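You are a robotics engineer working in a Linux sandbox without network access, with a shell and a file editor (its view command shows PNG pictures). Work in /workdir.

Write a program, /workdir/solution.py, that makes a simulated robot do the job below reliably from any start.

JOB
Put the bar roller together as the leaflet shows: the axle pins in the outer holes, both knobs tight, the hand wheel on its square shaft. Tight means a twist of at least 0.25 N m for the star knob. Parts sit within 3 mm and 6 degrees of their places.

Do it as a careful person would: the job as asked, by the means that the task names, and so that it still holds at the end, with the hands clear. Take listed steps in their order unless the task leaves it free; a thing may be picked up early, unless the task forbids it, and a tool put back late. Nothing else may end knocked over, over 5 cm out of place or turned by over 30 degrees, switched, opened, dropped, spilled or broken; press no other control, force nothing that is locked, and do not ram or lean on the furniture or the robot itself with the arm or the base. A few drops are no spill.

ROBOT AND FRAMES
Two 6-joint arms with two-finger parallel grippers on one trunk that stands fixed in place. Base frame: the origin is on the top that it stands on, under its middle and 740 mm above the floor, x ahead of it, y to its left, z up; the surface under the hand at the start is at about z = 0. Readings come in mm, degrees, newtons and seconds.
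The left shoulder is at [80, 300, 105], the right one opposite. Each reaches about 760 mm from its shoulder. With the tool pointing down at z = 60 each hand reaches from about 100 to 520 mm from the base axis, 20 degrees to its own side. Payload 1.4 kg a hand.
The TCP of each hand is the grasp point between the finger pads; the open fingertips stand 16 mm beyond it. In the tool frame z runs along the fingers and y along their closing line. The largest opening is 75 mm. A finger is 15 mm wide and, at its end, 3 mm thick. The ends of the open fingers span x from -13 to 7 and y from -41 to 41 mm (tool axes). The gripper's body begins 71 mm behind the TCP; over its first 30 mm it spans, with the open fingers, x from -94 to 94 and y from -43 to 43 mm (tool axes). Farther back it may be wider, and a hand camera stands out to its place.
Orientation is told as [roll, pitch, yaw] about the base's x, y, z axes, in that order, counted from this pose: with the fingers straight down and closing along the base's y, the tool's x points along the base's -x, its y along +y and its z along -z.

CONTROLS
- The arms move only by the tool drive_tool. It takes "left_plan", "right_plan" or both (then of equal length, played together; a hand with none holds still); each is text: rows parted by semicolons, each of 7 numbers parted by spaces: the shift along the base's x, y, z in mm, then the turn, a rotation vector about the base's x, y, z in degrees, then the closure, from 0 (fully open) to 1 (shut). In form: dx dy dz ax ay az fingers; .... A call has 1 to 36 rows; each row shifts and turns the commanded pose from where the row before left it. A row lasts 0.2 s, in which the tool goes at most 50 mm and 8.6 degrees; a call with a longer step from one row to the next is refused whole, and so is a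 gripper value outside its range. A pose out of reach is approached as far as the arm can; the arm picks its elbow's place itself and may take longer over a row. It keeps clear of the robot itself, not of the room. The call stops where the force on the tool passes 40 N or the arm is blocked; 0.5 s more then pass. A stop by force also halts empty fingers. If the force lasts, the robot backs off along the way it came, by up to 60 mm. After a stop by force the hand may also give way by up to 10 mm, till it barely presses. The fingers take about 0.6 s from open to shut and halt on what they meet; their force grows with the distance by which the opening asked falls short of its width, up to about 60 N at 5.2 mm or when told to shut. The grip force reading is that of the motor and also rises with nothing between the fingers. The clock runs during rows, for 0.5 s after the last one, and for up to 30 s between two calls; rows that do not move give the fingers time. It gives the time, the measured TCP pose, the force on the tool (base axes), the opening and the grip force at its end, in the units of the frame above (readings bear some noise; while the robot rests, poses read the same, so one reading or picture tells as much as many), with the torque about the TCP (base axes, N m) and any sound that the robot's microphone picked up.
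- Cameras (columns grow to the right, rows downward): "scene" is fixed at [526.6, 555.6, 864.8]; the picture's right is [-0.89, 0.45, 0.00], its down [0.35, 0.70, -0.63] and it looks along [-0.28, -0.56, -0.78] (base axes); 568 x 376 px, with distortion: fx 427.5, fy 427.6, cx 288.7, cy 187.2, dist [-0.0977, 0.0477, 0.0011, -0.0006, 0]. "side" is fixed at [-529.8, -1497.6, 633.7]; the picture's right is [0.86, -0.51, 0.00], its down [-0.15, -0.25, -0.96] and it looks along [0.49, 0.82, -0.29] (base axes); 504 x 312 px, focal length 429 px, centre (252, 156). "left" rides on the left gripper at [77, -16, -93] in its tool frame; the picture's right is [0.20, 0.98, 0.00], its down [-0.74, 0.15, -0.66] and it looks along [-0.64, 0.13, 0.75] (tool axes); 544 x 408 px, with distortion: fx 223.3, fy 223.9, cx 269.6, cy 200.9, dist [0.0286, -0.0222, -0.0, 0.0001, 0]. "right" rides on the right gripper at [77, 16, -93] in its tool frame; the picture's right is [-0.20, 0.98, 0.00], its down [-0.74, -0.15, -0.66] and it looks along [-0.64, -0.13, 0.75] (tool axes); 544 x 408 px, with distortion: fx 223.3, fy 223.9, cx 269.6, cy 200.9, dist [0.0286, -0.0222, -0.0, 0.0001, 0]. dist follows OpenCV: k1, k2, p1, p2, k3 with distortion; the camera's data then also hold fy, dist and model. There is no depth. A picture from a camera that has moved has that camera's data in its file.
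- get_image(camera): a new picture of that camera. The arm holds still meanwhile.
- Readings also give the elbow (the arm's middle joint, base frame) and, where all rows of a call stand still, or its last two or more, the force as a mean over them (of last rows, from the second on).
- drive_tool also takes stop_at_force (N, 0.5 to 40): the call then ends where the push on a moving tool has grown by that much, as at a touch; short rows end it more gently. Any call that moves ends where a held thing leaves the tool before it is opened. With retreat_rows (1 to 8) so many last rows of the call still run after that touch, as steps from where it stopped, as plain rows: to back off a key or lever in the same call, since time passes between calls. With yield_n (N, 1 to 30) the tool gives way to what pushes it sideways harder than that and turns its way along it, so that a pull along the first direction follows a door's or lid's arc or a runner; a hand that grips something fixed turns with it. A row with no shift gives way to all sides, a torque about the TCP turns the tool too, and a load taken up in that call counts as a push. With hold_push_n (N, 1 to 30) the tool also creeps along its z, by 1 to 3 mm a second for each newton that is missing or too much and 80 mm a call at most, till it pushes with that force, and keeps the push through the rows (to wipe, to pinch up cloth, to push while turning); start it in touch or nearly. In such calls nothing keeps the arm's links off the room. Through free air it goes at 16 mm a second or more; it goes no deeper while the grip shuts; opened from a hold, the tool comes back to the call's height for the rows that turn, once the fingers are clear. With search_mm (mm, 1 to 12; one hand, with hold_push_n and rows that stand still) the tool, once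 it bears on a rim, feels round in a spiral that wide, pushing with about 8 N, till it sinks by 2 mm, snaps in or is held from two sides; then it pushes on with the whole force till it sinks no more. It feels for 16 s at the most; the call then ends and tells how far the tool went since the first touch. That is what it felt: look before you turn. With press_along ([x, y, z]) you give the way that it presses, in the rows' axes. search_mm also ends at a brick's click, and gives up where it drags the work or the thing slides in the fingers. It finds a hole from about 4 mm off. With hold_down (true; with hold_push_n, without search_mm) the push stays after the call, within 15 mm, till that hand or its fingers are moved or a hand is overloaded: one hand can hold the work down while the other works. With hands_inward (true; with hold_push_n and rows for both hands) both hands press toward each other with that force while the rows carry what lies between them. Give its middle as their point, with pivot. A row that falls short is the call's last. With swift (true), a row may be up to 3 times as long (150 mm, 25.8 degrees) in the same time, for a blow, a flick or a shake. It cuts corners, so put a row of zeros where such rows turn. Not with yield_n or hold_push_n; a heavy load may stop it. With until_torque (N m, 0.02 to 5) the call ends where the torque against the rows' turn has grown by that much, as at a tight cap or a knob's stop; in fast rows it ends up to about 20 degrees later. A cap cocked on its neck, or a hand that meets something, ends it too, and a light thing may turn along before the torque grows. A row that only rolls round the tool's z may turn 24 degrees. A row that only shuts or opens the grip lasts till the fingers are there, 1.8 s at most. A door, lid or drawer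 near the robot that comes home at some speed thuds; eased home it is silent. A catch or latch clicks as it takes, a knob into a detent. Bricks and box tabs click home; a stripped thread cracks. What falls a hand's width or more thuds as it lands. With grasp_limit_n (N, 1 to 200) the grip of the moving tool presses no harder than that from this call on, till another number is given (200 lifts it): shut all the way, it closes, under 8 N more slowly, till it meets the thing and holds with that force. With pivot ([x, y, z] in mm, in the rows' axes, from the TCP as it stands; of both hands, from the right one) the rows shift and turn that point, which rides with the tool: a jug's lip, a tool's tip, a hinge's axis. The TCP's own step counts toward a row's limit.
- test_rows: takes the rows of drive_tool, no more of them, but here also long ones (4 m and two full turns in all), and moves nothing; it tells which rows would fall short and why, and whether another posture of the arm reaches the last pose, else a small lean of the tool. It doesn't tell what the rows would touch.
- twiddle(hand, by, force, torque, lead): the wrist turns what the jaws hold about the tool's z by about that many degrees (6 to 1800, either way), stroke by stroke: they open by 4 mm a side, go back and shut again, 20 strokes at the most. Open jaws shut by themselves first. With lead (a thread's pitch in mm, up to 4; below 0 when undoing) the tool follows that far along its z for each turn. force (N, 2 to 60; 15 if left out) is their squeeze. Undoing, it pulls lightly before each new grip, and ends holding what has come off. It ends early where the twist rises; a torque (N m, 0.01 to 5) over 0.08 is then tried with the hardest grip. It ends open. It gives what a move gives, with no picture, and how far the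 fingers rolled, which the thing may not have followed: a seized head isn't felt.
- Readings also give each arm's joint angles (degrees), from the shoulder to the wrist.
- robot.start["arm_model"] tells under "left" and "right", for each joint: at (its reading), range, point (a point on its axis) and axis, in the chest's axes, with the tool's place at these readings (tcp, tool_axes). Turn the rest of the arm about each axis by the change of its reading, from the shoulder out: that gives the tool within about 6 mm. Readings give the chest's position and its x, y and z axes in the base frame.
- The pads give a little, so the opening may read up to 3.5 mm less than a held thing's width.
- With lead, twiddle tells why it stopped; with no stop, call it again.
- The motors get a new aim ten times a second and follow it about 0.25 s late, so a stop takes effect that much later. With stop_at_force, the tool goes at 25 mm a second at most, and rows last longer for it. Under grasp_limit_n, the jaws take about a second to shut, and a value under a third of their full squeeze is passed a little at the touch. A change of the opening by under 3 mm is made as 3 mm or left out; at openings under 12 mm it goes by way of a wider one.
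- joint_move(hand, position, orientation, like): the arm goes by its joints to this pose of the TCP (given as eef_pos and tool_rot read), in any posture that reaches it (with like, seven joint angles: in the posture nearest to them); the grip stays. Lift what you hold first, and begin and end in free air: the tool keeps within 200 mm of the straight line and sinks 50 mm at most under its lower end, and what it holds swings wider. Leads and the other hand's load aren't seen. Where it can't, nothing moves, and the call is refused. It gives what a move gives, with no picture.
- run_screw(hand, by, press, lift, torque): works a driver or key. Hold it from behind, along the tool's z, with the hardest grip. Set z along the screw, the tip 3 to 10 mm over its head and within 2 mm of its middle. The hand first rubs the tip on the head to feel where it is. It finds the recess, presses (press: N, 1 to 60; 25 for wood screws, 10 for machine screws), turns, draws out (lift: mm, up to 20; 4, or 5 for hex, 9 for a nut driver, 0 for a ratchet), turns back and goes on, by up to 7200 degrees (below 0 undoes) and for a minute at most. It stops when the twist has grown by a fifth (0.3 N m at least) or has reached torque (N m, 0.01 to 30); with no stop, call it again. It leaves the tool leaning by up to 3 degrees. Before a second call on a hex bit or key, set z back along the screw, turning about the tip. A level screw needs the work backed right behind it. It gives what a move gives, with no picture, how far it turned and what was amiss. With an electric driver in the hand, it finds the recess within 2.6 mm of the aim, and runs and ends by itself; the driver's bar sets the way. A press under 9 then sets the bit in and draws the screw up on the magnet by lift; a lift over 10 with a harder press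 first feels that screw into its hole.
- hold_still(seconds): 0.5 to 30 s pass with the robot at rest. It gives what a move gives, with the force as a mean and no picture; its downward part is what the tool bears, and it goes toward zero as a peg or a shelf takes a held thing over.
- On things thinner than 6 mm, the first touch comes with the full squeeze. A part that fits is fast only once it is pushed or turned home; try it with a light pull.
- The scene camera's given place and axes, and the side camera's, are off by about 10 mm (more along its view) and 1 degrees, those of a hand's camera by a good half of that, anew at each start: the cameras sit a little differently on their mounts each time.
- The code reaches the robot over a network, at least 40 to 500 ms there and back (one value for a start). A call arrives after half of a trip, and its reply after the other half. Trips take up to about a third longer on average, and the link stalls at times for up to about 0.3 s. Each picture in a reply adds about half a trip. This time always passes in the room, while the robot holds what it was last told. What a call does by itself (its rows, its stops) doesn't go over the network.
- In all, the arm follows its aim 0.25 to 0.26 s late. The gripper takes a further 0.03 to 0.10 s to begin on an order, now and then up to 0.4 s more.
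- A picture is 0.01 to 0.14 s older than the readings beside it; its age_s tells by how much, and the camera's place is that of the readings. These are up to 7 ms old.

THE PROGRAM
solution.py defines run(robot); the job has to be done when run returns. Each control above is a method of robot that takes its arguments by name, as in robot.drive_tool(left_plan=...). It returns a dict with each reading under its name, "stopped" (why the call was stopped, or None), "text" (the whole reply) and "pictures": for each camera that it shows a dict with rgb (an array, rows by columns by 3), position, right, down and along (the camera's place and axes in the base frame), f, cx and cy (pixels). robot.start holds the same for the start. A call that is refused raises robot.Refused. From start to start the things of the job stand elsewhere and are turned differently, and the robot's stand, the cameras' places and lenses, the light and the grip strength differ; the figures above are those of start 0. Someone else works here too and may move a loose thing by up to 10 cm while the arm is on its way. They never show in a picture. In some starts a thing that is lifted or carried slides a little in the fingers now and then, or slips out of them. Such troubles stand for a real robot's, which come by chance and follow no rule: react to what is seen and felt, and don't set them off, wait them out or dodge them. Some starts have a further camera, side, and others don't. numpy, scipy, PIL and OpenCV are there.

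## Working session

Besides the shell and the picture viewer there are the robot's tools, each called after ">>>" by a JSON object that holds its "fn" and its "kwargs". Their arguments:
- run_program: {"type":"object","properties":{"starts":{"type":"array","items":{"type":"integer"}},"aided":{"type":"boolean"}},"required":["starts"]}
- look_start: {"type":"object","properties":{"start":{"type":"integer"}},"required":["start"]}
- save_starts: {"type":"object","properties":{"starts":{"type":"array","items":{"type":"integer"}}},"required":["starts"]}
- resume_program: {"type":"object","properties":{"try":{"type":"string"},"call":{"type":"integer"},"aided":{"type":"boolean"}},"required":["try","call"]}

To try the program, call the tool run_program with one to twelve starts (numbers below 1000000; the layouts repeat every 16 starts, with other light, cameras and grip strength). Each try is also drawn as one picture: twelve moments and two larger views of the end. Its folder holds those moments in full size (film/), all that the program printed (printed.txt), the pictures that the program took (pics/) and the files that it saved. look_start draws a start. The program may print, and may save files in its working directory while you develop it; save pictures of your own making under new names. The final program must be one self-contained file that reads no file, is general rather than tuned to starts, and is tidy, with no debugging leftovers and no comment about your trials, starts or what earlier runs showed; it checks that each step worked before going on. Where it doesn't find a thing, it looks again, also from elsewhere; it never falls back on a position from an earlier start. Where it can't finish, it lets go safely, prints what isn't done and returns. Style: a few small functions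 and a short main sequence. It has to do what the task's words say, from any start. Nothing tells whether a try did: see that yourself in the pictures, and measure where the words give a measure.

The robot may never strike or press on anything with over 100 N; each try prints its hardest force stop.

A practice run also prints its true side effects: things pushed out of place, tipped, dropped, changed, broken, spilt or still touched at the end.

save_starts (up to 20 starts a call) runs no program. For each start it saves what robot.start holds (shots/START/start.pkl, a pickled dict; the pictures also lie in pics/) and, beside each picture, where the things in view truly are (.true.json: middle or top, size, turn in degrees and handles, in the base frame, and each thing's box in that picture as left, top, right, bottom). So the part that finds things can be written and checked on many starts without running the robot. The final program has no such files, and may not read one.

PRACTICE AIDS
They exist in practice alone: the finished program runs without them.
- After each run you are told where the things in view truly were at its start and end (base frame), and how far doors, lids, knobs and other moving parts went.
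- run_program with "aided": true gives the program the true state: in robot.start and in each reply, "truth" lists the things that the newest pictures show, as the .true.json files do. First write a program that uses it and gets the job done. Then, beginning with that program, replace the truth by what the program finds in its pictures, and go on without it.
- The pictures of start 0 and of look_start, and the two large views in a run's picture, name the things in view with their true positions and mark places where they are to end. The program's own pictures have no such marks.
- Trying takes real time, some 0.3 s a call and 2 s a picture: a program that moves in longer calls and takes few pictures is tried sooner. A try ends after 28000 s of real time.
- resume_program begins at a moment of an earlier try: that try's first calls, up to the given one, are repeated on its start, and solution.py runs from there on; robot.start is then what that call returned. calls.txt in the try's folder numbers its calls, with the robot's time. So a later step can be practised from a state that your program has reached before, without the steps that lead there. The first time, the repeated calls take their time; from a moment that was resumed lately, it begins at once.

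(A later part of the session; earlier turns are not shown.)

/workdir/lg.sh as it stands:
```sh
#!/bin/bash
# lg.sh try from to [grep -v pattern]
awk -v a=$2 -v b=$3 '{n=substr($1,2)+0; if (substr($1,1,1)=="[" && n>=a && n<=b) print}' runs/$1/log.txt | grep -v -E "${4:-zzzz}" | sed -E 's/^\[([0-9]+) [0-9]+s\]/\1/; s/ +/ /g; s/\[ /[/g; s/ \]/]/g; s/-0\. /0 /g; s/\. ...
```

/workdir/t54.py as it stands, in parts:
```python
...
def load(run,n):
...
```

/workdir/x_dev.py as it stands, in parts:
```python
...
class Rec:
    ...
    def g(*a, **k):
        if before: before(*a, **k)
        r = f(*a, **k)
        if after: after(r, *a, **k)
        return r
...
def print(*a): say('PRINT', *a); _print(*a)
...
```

>>> {"fn": "run_program", "kwargs": {"starts": [48,49,50,51,52,53,54,55], "aided": true}}

```text
start 48: the program ran to its end; ended at 2789 s after 1633 calls; force stops 0; side effects: none; picture: runs/033_start48/film.png
truly, at the start (base frame, mm): axle pin middle [202.0, 240.0, 39.0], turned -108.0 degrees; idle roller middle [332.0, 253.0, 15.0], turned -156.0 degrees; axle pin middle [188.0, 198.0, 39.0], turned -108.0 degrees; idle roller middle [451.0, -20.0, 15.0], turned -103.0 degrees; drive roller middle [203.0, -19.0, 51.0], turned 80.0 degrees; cover plate middle [304.0, -359.0, 15.0], turned -91.0 degrees; hand wheel middle [577.0, -326.0, 14.0], turned -169.0 degrees; star knob middle [435.0, -130.0, 11.0], turned 54.0 degrees; star knob middle [217.0, -253.0, 11.0], turned -2.0 degrees; axle block middle [182.0, 179.0, 11.0], turned -108.0 degrees; leaflet middle [601.0, 49.0, 133.0], turned -91.0 degrees
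truly, at the end (base frame, mm): axle pin middle [316.0, -146.0, 46.0], turned 14.0 degrees; idle roller middle [316.0, -13.0, 43.0], turned 115.0 degrees; axle pin middle [316.0, -14.0, 46.0], turned -165.0 degrees; idle roller middle [316.0, -146.0, 43.0], turned -119.0 degrees; drive roller middle [368.0, -80.0, 64.0], turned 66.0 degrees; cover plate middle [342.0, -80.0, 75.0], turned -90.0 degrees; hand wheel middle [577.0, -326.0, 14.0], turned -169.0 degrees; star knob middle [285.0, -384.0, 14.0], turned 127.0 degrees; star knob middle [372.0, -4.0, 79.0], turned -78.0 degrees; axle block middle [182.0, 179.0, 11.0], turned -108.0 degrees
the pin slipped out of the fingers
the idle roller slipped out of the fingers
the cover slipped out of the fingers
the knob slipped out of the fingers
the knob is not where it should be
the knob is not where it should be
the knob is not where it should be
the knob is not where it should be
the knob is not where it should be
the knob is not where it should be
the knob is not where it should be
the knob is not where it should be
the knob is not where it should be
the knob is not where it should be
the knob is not where it should be
the knob is not where it should be
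the knob is not where it should be
the knob is not where it should be
Giving up, as it keeps going wrong. Not done: knob, knob, wheel
calls 1633 sim 2789 s cpu 953 s

start 49: the program ran to its end; ended at 1488 s after 983 calls; force stops 0; side effects: none; picture: runs/033_start49/film.png
truly, at the start (base frame, mm): axle pin middle [170.0, 146.0, 39.0], turned -100.0 degrees; idle roller middle [325.0, 253.0, 15.0], turned -115.0 degrees; axle pin middle [163.0, 102.0, 39.0], turned -100.0 degrees; idle roller middle [366.0, -131.0, 15.0], turned 94.0 degrees; drive roller middle [338.0, -52.0, 51.0], turned 15.0 degrees; cover plate middle [93.0, -488.0, 15.0], turned 177.0 degrees; hand wheel middle [349.0, -491.0, 14.0], turned -152.0 degrees; star knob middle [44.0, -167.0, 11.0], turned -71.0 degrees; star knob middle [142.0, -246.0, 11.0], turned 77.0 degrees; leaflet middle [511.0, -67.0, 133.0], turned -90.0 degrees; axle block middle [159.0, 82.0, 11.0], turned -100.0 degrees
truly, at the end (base frame, mm): axle pin middle [174.0, 121.0, 28.0], turned -169.0 degrees; idle roller middle [325.0, 253.0, 15.0], turned -115.0 degrees; axle pin middle [239.0, 70.0, 6.0], turned 167.0 degrees; idle roller middle [366.0, -131.0, 15.0], turned 94.0 degrees; drive roller middle [338.0, -52.0, 51.0], turned 15.0 degrees; cover plate middle [93.0, -488.0, 15.0], turned 177.0 degrees; hand wheel middle [349.0, -491.0, 14.0], turned -152.0 degrees; star knob middle [2.0, -66.0, 14.0], turned -126.0 degrees; star knob middle [259.0, 57.0, 11.0], turned 148.0 degrees; axle block middle [159.0, 83.0, 11.0], turned -99.0 degrees; leaflet middle [511.0, -67.0, 133.0], turned -90.0 degrees
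the knob slipped out of the fingers
the pin slipped out of the fingers
the pin slipped out of the fingers
the pin is not where it should be
the pin is not where it should be
the pin is not where it should be
the pin is not where it should be
the pin is not where it should be
the pin is not where it should be
the pin is not where it should be
the pin is not where it should be
the pin is not where it should be
the pin is not where it should be
the pin is not where it should be
the pin is not where it should be
the pin is not where it should be
the pin is not where it should be
Giving up, as it keeps going wrong. Not done: pin, pin, idle roller, idle roller, drive roller, cover, knob, knob, knob, wheel
calls 983 sim 1488 s cpu 284 s

start 50: the program ran to its end; ended at 1157 s after 836 calls; force stops 0; side effects: none; picture: runs/033_start50/film.png
truly, at the start (base frame, mm): axle pin middle [272.0, 255.0, 39.0], turned -90.0 degrees; idle roller middle [358.0, 77.0, 15.0], turned -120.0 degrees; axle pin middle [272.0, 210.0, 39.0], turned -90.0 degrees; idle roller middle [417.0, 189.0, 15.0], turned -22.0 degrees; drive roller middle [173.0, 173.0, 51.0], turned 105.0 degrees; cover plate middle [161.0, 1.0, 15.0], turned 82.0 degrees; hand wheel middle [565.0, -229.0, 14.0], turned 20.0 degrees; star knob middle [425.0, -213.0, 11.0], turned -72.0 degrees; star knob middle [430.0, -302.0, 11.0], turned 163.0 degrees; axle block middle [272.0, 190.0, 11.0], turned -90.0 degrees; leaflet middle [563.0, 91.0, 133.0], turned -91.0 degrees
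truly, at the end (base frame, mm): axle pin middle [289.0, 230.0, 56.0], turned -92.0 degrees; idle roller middle [358.0, 77.0, 15.0], turned -120.0 degrees; axle pin middle [316.0, -15.0, 46.0], turned -34.0 degrees; idle roller middle [417.0, 189.0, 15.0], turned -22.0 degrees; drive roller middle [173.0, 173.0, 51.0], turned 105.0 degrees; cover plate middle [161.0, 1.0, 15.0], turned 82.0 degrees; hand wheel middle [565.0, -229.0, 14.0], turned 20.0 degrees; star knob middle [425.0, -213.0, 11.0], turned -72.0 degrees; star knob middle [430.0, -302.0, 11.0], turned 163.0 degrees; axle block middle [272.0, 190.0, 11.0], turned -90.0 degrees; leaflet middle [563.0, 91.0, 133.0], turned -91.0 degrees
the pin slipped out of the fingers
the pin slipped out of the fingers
the pin cannot be reached
the pin cannot be reached
the pin cannot be reached
no pin is to be seen
the pin cannot be reached
the pin cannot be reached
the pin cannot be reached
the pin cannot be reached
the pin cannot be reached
the pin cannot be reached
the pin cannot be reached
the pin cannot be reached
the pin cannot be reached
the pin cannot be reached
the pin cannot be reached
Giving up, as it keeps going wrong. Not done: pin, idle roller, idle roller, drive roller, cover, knob, knob, knob, wheel
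calls 836 sim 1156 s cpu 373 s

start 51: the program ran to its end; ended at 2414 s after 1303 calls; force stops 0; side effects: none; picture: runs/033_start51/film.png
truly, at the start (base frame, mm): axle pin middle [339.0, 171.0, 39.0], turned -108.0 degrees; idle roller middle [450.0, 74.0, 15.0], turned 152.0 degrees; axle pin middle [326.0, 128.0, 39.0], turned -108.0 degrees; idle roller middle [224.0, -119.0, 15.0], turned 173.0 degrees; drive roller middle [205.0, -28.0, 51.0], turned -173.0 degrees; cover plate middle [422.0, -366.0, 15.0], turned -92.0 degrees; hand wheel middle [590.0, -400.0, 14.0], turned -33.0 degrees; star knob middle [431.0, -8.0, 11.0], turned -29.0 degrees; star knob middle [191.0, -230.0, 11.0], turned -142.0 degrees; axle block middle [319.0, 109.0, 11.0], turned -108.0 degrees; leaflet middle [601.0, 4.0, 133.0], turned -88.0 degrees
truly, at the end (base frame, mm): axle pin middle [316.0, -64.0, 46.0], turned -138.0 degrees; idle roller middle [316.0, -196.0, 43.0], turned 78.0 degrees; axle pin middle [316.0, -196.0, 46.0], turned -46.0 degrees; idle roller middle [317.0, -64.0, 43.0], turned 173.0 degrees; drive roller middle [368.0, -130.0, 64.0], turned 164.0 degrees; cover plate middle [344.0, -130.0, 75.0], turned -90.0 degrees; hand wheel middle [368.0, -130.0, 108.0], turned 71.0 degrees; star knob middle [372.0, -206.0, 79.0], turned 106.0 degrees; star knob middle [372.0, -54.0, 79.0], turned 59.0 degrees; axle block middle [319.0, 109.0, 11.0], turned -108.0 degrees
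the pin slipped out of the fingers
the pin slipped out of the fingers
the idle roller slipped out of the fingers
the idle roller is not where it should be
the knob slipped out of the fingers
the wheel slipped out of the fingers
The bar roller is put together.
calls 1303 sim 2413 s cpu 386 s

start 52: the program ran to its end; ended at 1212 s after 799 calls; force stops 0; side effects: none; picture: runs/033_start52/film.png
truly, at the start (base frame, mm): axle pin middle [191.0, 157.0, 39.0], turned -96.0 degrees; idle roller middle [411.0, 219.0, 15.0], turned 44.0 degrees; axle pin middle [186.0, 112.0, 39.0], turned -96.0 degrees; idle roller middle [200.0, -41.0, 15.0], turned 176.0 degrees; drive roller middle [356.0, 4.0, 51.0], turned -15.0 degrees; cover plate middle [266.0, -465.0, 15.0], turned 94.0 degrees; hand wheel middle [506.0, -495.0, 14.0], turned -146.0 degrees; star knob middle [374.0, -210.0, 11.0], turned -90.0 degrees; star knob middle [139.0, -174.0, 11.0], turned -78.0 degrees; leaflet middle [527.0, -94.0, 133.0], turned -87.0 degrees; axle block middle [184.0, 92.0, 11.0], turned -96.0 degrees
truly, at the end (base frame, mm): axle pin middle [90.0, 194.0, 6.0], turned -71.0 degrees; idle roller middle [411.0, 219.0, 15.0], turned 44.0 degrees; axle pin middle [266.0, -114.0, 46.0], turned -120.0 degrees; idle roller middle [200.0, -41.0, 15.0], turned 176.0 degrees; drive roller middle [356.0, 4.0, 51.0], turned -15.0 degrees; cover plate middle [266.0, -465.0, 15.0], turned 94.0 degrees; hand wheel middle [506.0, -495.0, 14.0], turned -146.0 degrees; star knob middle [291.0, 138.0, 11.0], turned -40.0 degrees; star knob middle [139.0, -174.0, 11.0], turned -78.0 degrees; axle block middle [184.0, 92.0, 11.0], turned -96.0 degrees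; leaflet middle [527.0, -94.0, 133.0], turned -87.0 degrees
the pin slipped out of the fingers
the pin cannot be reached
the pin cannot be reached
the pin cannot be reached
the pin cannot be reached
the pin cannot be reached
the pin cannot be reached
the pin cannot be reached
the pin cannot be reached
the pin cannot be reached
the pin cannot be reached
the pin cannot be reached
the pin cannot be reached
the pin cannot be reached
the pin cannot be reached
the pin cannot be reached
Giving up, as it keeps going wrong. Not done: pin, idle roller, idle roller, drive roller, cover, knob, knob, knob, wheel
calls 799 sim 1212 s cpu 171 s

start 53: the program ran to its end; ended at 2818 s after 1737 calls; force stops 0; side effects: none; picture: runs/033_start53/film.png
truly, at the start (base frame, mm): axle pin middle [344.0, 382.0, 39.0], turned -123.0 degrees; idle roller middle [163.0, 79.0, 15.0], turned 91.0 degrees; axle pin middle [319.0, 344.0, 39.0], turned -123.0 degrees; idle roller middle [98.0, 119.0, 15.0], turned -164.0 degrees; drive roller middle [263.0, -54.0, 51.0], turned -27.0 degrees; cover plate middle [297.0, -256.0, 15.0], turned 131.0 degrees; hand wheel middle [500.0, -197.0, 14.0], turned -148.0 degrees; star knob middle [101.0, -169.0, 11.0], turned -96.0 degrees; star knob middle [233.0, 115.0, 11.0], turned 106.0 degrees; axle block middle [308.0, 328.0, 11.0], turned -123.0 degrees; leaflet middle [588.0, 231.0, 133.0], turned -93.0 degrees
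truly, at the end (base frame, mm): axle pin middle [316.0, -46.0, 46.0], turned -163.0 degrees; idle roller middle [315.0, 86.0, 43.0], turned 110.0 degrees; axle pin middle [316.0, 86.0, 46.0], turned -165.0 degrees; idle roller middle [317.0, -46.0, 43.0], turned 165.0 degrees; drive roller middle [368.0, 20.0, 64.0], turned 44.0 degrees; cover plate middle [343.0, 19.0, 74.0], turned -90.0 degrees; hand wheel middle [500.0, -197.0, 14.0], turned -148.0 degrees; star knob middle [101.0, -169.0, 11.0], turned -96.0 degrees; star knob middle [407.0, 330.0, 11.0], turned -21.0 degrees; axle block middle [308.0, 328.0, 11.0], turned -123.0 degrees; leaflet middle [588.0, 231.0, 133.0], turned -93.0 degrees
the idle roller slipped out of the fingers
the idle roller slipped out of the fingers
the knob slipped out of the fingers
the knob is not where it should be
the knob is not where it should be
the knob is not where it should be
the knob is not where it should be
the knob does not catch its thread
the knob is not where it should be
the knob is not where it should be
the knob does not catch its thread
the knob is not where it should be
the knob is not where it should be
the knob is not where it should be
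the knob is not where it should be
the knob is not where it should be
the knob does not catch its thread
the knob does not catch its thread
Giving up, as it keeps going wrong. Not done: knob, knob, knob, wheel
calls 1737 sim 2818 s cpu 942 s

start 54: the program ran to its end; ended at 1195 s after 848 calls; force stops 0; side effects: none; picture: runs/033_start54/film.png
truly, at the start (base frame, mm): axle pin middle [219.0, 244.0, 39.0], turned -92.0 degrees; idle roller middle [334.0, 254.0, 15.0], turned 140.0 degrees; axle pin middle [217.0, 199.0, 39.0], turned -92.0 degrees; idle roller middle [243.0, 26.0, 15.0], turned 177.0 degrees; drive roller middle [104.0, 23.0, 51.0], turned 124.0 degrees; cover plate middle [267.0, -340.0, 15.0], turned -61.0 degrees; hand wheel middle [582.0, -230.0, 14.0], turned 11.0 degrees; star knob middle [124.0, -133.0, 11.0], turned 177.0 degrees; star knob middle [252.0, -64.0, 11.0], turned -140.0 degrees; axle block middle [217.0, 179.0, 11.0], turned -92.0 degrees; leaflet middle [607.0, 113.0, 133.0], turned -89.0 degrees
truly, at the end (base frame, mm): axle pin middle [316.0, -14.0, 46.0], turned 70.0 degrees; idle roller middle [334.0, 254.0, 15.0], turned 140.0 degrees; axle pin middle [210.0, 172.0, 28.0], turned -46.0 degrees; idle roller middle [243.0, 26.0, 15.0], turned 177.0 degrees; drive roller middle [104.0, 23.0, 51.0], turned 124.0 degrees; cover plate middle [267.0, -340.0, 15.0], turned -61.0 degrees; hand wheel middle [582.0, -230.0, 14.0], turned 11.0 degrees; star knob middle [124.0, -133.0, 11.0], turned 177.0 degrees; star knob middle [252.0, -64.0, 11.0], turned -140.0 degrees; axle block middle [217.0, 179.0, 11.0], turned -91.0 degrees; leaflet middle [607.0, 113.0, 133.0], turned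 -89.0 degrees
the pin slipped out of the fingers
the pin slipped out of the fingers
the pin cannot be reached
the pin cannot be reached
the pin cannot be reached
the pin cannot be reached
the pin cannot be reached
the pin cannot be reached
the pin cannot be reached
the pin cannot be reached
the pin cannot be reached
the pin cannot be reached
the pin cannot be reached
the pin cannot be reached
the pin cannot be reached
the pin cannot be reached
the pin cannot be reached
the pin cannot be reached
Giving up, as it keeps going wrong. Not done: pin, idle roller, idle roller, drive roller, cover, knob, knob, knob, wheel
calls 848 sim 1195 s cpu 204 s

start 55: the program ran to its end; ended at 1722 s after 1019 calls; force stops 0; side effects: none; picture: runs/033_start55/film.png
truly, at the start (base frame, mm): axle pin middle [369.0, 337.0, 39.0], turned -97.0 degrees; idle roller middle [256.0, 195.0, 15.0], turned 176.0 degrees; axle pin middle [363.0, 293.0, 39.0], turned -97.0 degrees; idle roller middle [207.0, 104.0, 15.0], turned -82.0 degrees; drive roller middle [147.0, -18.0, 51.0], turned -123.0 degrees; cover plate middle [276.0, -391.0, 15.0], turned 173.0 degrees; hand wheel middle [549.0, -243.0, 14.0], turned 144.0 degrees; star knob middle [214.0, -263.0, 11.0], turned -43.0 degrees; star knob middle [94.0, -95.0, 11.0], turned -112.0 degrees; axle block middle [361.0, 273.0, 11.0], turned -97.0 degrees; leaflet middle [544.0, 95.0, 133.0], turned -94.0 degrees
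truly, at the end (base frame, mm): axle pin middle [445.0, 209.0, 6.0], turned -4.0 degrees; idle roller middle [256.0, 195.0, 15.0], turned 176.0 degrees; axle pin middle [316.0, 86.0, 46.0], turned -156.0 degrees; idle roller middle [207.0, 104.0, 15.0], turned -82.0 degrees; drive roller middle [147.0, -18.0, 51.0], turned -123.0 degrees; cover plate middle [276.0, -391.0, 15.0], turned 173.0 degrees; hand wheel middle [549.0, -243.0, 14.0], turned 144.0 degrees; star knob middle [214.0, -263.0, 11.0], turned -43.0 degrees; star knob middle [94.0, -95.0, 11.0], turned -112.0 degrees; axle block middle [360.0, 273.0, 11.0], turned -97.0 degrees; leaflet middle [544.0, 95.0, 133.0], turned -94.0 degrees
the pin slipped out of the fingers
the pin slipped out of the fingers
the pin cannot be reached
the pin cannot be reached
the pin cannot be reached
the pin cannot be reached
the pin cannot be reached
the pin cannot be reached
the pin cannot be reached
the pin cannot be reached
the pin cannot be reached
the pin cannot be reached
the pin cannot be reached
the pin cannot be reached
the pin cannot be reached
the pin cannot be reached
the pin cannot be reached
the pin cannot be reached
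the pin cannot be reached
the pin cannot be reached
the pin cannot be reached
Giving up, as it keeps going wrong. Not done: pin, idle roller, idle roller, drive roller, cover, knob, knob, knob, wheel
calls 1019 sim 1722 s cpu 229 s
```

```bash
cd /workdir; for s in 48 49 50 52 53 54 55; do echo == $s; grep -E "CHAOS|find .*TRUE|PRINT|plan |STEP [a-z]" runs/033_start$s/log.txt | cut -c1-170 | awk '/CHAOS (pin|knob)/{f=1} f' | grep -v "idle roller\|drive roller\|cover" | head -19 | uniq -f2; done
```

```text
== 48
[107 154s] CHAOS pin [-69.5 226.1  97.8]
[109 156s] PRINT the pin slipped out of the fingers
[151 211s] find pin True [231.9  83.3   6.  -73.6  66.4  73.6] TRUE 234 116 z-2 t90 | 316 -14 z12 t0
[158 222s] plan pin left 7.2 tilt 50 RELAY [ 250. -100.    0.    0.    0.    0.]
[206 287s] plan pin right 0.9 tilt 10 
[577 779s] STEP knob (56, 76)
[580 781s] plan knob right 2.6 tilt 15 
[730 1090s] STEP knob (56, -76)
[733 1092s] plan knob right 3.8 tilt 10 
[746 1114s] CHAOS knob [ 79.9 -83.1 114.8]
[748 1116s] PRINT the knob slipped out of the fingers
[791 1175s] find knob True [ 497.8 -194.6   -0.    -0.    -0.    47.3] TRUE 372 -4 z68 t0 | 496 -202 z-10 t45
[794 1190s] plan knob right 4.0 tilt 25 
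[797 1196s] PRINT the knob is not where it should be
[839 1255s] find knob True [ 498.5 -195.2   -0.    -0.     0.    36.6] TRUE 372 -4 z68 t0 | 496 -202 z-10 t45
[841 1255s] plan knob right 4.1 tilt 10 
[844 1277s] PRINT the knob is not where it should be
[886 1336s] find knob False False TRUE 372 -4 z68 t0 | 496 -202 z-10 t45
[924 1400s] find knob True [ 498.1 -196.1   -0.    -0.     0.    37. ] TRUE 372 -4 z68 t0 | 496 -202 z-10 t45
== 49
[108 156s] CHAOS knob [-115.9   31.5  167.8]
[110 158s] PRINT the knob slipped out of the fingers
[152 217s] find knob True [ -7.4 -68.5  -0.    0.   -0.   35.1] TRUE 2 -66 z-11 t46 | 259 57 z0 t0
[155 232s] plan knob right 0.9 tilt 10 
[155 232s] STEP pin (0, 66)
[158 238s] plan pin right 1.4 tilt 10 
[177 261s] CHAOS pin [-13.7 205.1  63.3]
[179 263s] PRINT the pin slipped out of the fingers
[221 320s] find pin True [219.4  39.7   6.  -59.6  74.9  59.7] TRUE 170 146 z5 t0 | 239 70 z-1 t90
[224 332s] plan pin left 2.2 tilt 20 
[240 353s] CHAOS pin [-25.1 284.5  63.3]
[242 355s] PRINT the pin slipped out of the fingers
[287 422s] plan pin left 2.6 tilt 20 
[290 427s] PRINT the pin is not where it should be
[334 487s] plan pin left 2.7 tilt 20 
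[337 496s] PRINT the pin is not where it should be
[381 554s] plan pin left 3.1 tilt 20 
[384 563s] PRINT the pin is not where it should be
[428 620s] plan pin left 3.3 tilt 20 
== 50
[63 98s] CHAOS pin [-14.7 242.1  60.8]
[65 100s] PRINT the pin slipped out of the fingers
[110 160s] plan pin left 1.8 tilt 10 
[143 194s] STEP pin (0, -66)
[146 196s] plan pin left 3.9 tilt 25 
[162 214s] CHAOS pin [ -6.5 284.6 107.4]
[164 216s] PRINT the pin slipped out of the fingers
[206 268s] find pin True [ 22.3 310.5  94.  -69.2  64.7  74.3] TRUE 289 230 z22 t0 | 316 -15 z12 t0
[206 268s] PRINT the pin cannot be reached
[332 452s] find pin False False TRUE 289 230 z22 t0 | 316 -15 z12 t0
[370 511s] PRINT no pin is to be seen
[412 573s] find pin True [  18.8 -339.4   54.1  -41.7   61.2   71.5] TRUE 289 230 z22 t0 | 316 -15 z12 t0
[412 573s] PRINT the pin cannot be reached
== 52
[163 241s] CHAOS pin [-95.3 192.8 121.9]
[165 243s] PRINT the pin slipped out of the fingers
[207 305s] find pin True [ 54.8 182.9   6.  -15.6  89.   15.6] TRUE 90 194 z-2 t90 | 266 -114 z12 t0
[207 305s] PRINT the pin cannot be reached
[799 1212s] PRINT calls 799 sim 1212 s cpu 171 s
== 53
[534 732s] CHAOS knob [ 19.8  75.8 127.3]
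[536 734s] PRINT the knob slipped out of the fingers
[579 793s] find knob True [123.6  28.   -0.1  -0.    0.   12.2] TRUE 101 -169 z0 t0 | 106 26 z0 t180
[582 802s] plan knob left 3.2 tilt 15 
[590 811s] PRINT the knob is not where it should be
[633 871s] find knob True [123.6  29.7  -0.    0.    0.   12.2] TRUE 101 -169 z0 t0 | 106 26 z0 t180
[635 871s] plan knob left 3.8 tilt 15 
[644 888s] PRINT the knob is not where it should be
[687 948s] find knob True [123.6  29.6  -0.1   0.    0.   12.5] TRUE 101 -169 z0 t0 | 106 26 z0 t180
[689 948s] plan knob left 3.9 tilt 30 
[696 963s] PRINT the knob is not where it should be
[739 1025s] find knob True [122.6  30.3  -0.1  -0.    0.   12.4] TRUE 101 -169 z0 t0 | 106 26 z0 t180
[743 1025s] plan knob left 4.7 tilt 25 
[753 1068s] PRINT the knob is not where it should be
[796 1128s] find knob True [123.5  28.3  -0.1   0.    0.   12.1] TRUE 101 -169 z0 t0 | 106 26 z0 t180
[816 1152s] plan knob left 5.2 tilt 30 
[904 1349s] PRINT the knob does not catch its thread
[925 1372s] PRINT the knob is not where it should be
[967 1431s] find knob True [368.6 257.3  -0.1   0.   -0.    2.2] TRUE 101 -169 z0 t0 | 364 249 z0 t180
== 54
[61 100s] CHAOS pin [-42.6 212.1  73.3]
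[63 102s] PRINT the pin slipped out of the fingers
[105 156s] find pin True [ 715.6 -401.     6.   -68.5   69.8   68.5] TRUE 218 244 z5 t0 | 236 184 z22 t0
[108 174s] plan pin left 2.0 tilt 15 
[122 190s] CHAOS pin [-35.  244.1  74.6]
[124 192s] PRINT the pin slipped out of the fingers
[166 245s] find pin True [313.5 137.2   6.  -99.3  43.5  99.3] TRUE 236 184 z22 t0 | 291 168 z-2 t90
[169 255s] plan pin left 6.6 tilt 50 
[214 326s] STEP pin (0, -66)
[214 326s] PRINT the pin cannot be reached
== 55
[62 119s] CHAOS pin [ 45.4 182.3  52.5]
[64 121s] PRINT the pin slipped out of the fingers
[106 188s] find pin True [362.6 186.3  25.9 -71.7  67.8  71.2] TRUE 358 225 z21 t90 | 369 337 z5 t0
[109 205s] plan pin left 1.7 tilt 15 
[123 226s] CHAOS pin [ 44.6 156.5  51.9]
[125 228s] PRINT the pin slipped out of the fingers
[167 294s] find pin True [446.9 168.6   6.  -66.1  71.2  66.1] TRUE 358 225 z21 t90 | 445 209 z-2 t90
[167 294s] PRINT the pin cannot be reached
[297 523s] plan pin right 7.8 tilt 50 RELAY [250. -60.   0.   0.   0. -75.]
[343 597s] plan pin left 1.6 tilt 15 
[385 658s] STEP pin (0, -66)
[385 658s] PRINT the pin cannot be reached
```

```bash
cd /workdir && ./lg.sh 033_start48 791 844 "glide|search" | cut -c1-200 | head -20; python3 - <<'EOF'
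import pickle
v,f,c=pickle.load(open('runs/033_start48/log.pkl','rb'))
print([n for n in v if 790<n<960 and any(g[0]==n and g[1]=='knob' for g in f)])
for x in c:
    if x[0] in (796,):
        print([t for t in x[3]['truth'] if 'knob' in t['name']])
EOF
RAW=1 SC=3 BOX="(170,90,380,280)" python3 V.py 033_start48 796,843
```

```text
791 find knob True [497.8 -194.6 0 0 0 47.3] TRUE 372 -4 z68 t0 | 496 -202 z-10 t45
792 grip right 51 -> 51.1 0.0
794 plan knob right 4.0 tilt 25 
794 grip right 51 -> 51.1 0.0
795 travel right [11.3 28 86.5 41.4 81.4 -15.7] [495.4 -198.6 57.9]
796 knob NO 0.29/1.0/-10 [497.8 -194.6 0 0 0 47.3] TRUE 496 -202 z-10 t45 y111
797 knob NO 0.30/1.1/-10 [497.8 -194.6 0 0 0 47.3] TRUE 496 -202 z-10 t45 y111
797 PRINT the knob is not where it should be
797 STEP TROUBLE
798 travel left [0 -30 110 80 90 0.] [216 308 195.]
800 travel right [0 -30 110 80 90 0.] [221.4 -298.2 196.7]
839 find knob True [498.5 -195.2 0 0 0 36.6] TRUE 372 -4 z68 t0 | 496 -202 z-10 t45
839 grip right 51 -> 51.1 0.0
841 plan knob right 4.1 tilt 10 
841 grip right 51 -> 51.1 0.0
842 travel right [10.6 42.6 61.1 78 98.3 100.7] [496.7 -196 59.9]
843 knob NO 0.29/1.0/-10 [498.5 -195.2 0 0 0 36.6] TRUE 496 -202 z-10 t45 y111
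844 knob ?? 0.30/1.3/-9 [498.5 -195.2 0 0 0 36.6] TRUE 496 -202 z-10 t45 y111
844 PRINT the knob is not where it should be
844 STEP TROUBLE
[796, 797, 811, 813, 815, 819, 822, 824, 826, 828, 830, 832, 838, 843, 844, 896, 898, 900, 902, 907, 909, 911, 913, 915, 917, 921, 923, 938, 939, 940, 954, 958]
[{'name': 'star knob', 'centre': [496.0, -202.0, 14.0], 'size': [37.0, 35.0, 22.0], 'yaw': 111.0, 'tilt': 45, 'foot_top_z': [-10.0, 39.0]}, {'name': 'star knob', 'centre': [372.0, -4.0, 79.0], 'size': [37.0, 35.0, 22.0], 'yaw': -78.0, 'tilt': 0, 'foot_top_z': [68.0, 90.0]}]
```

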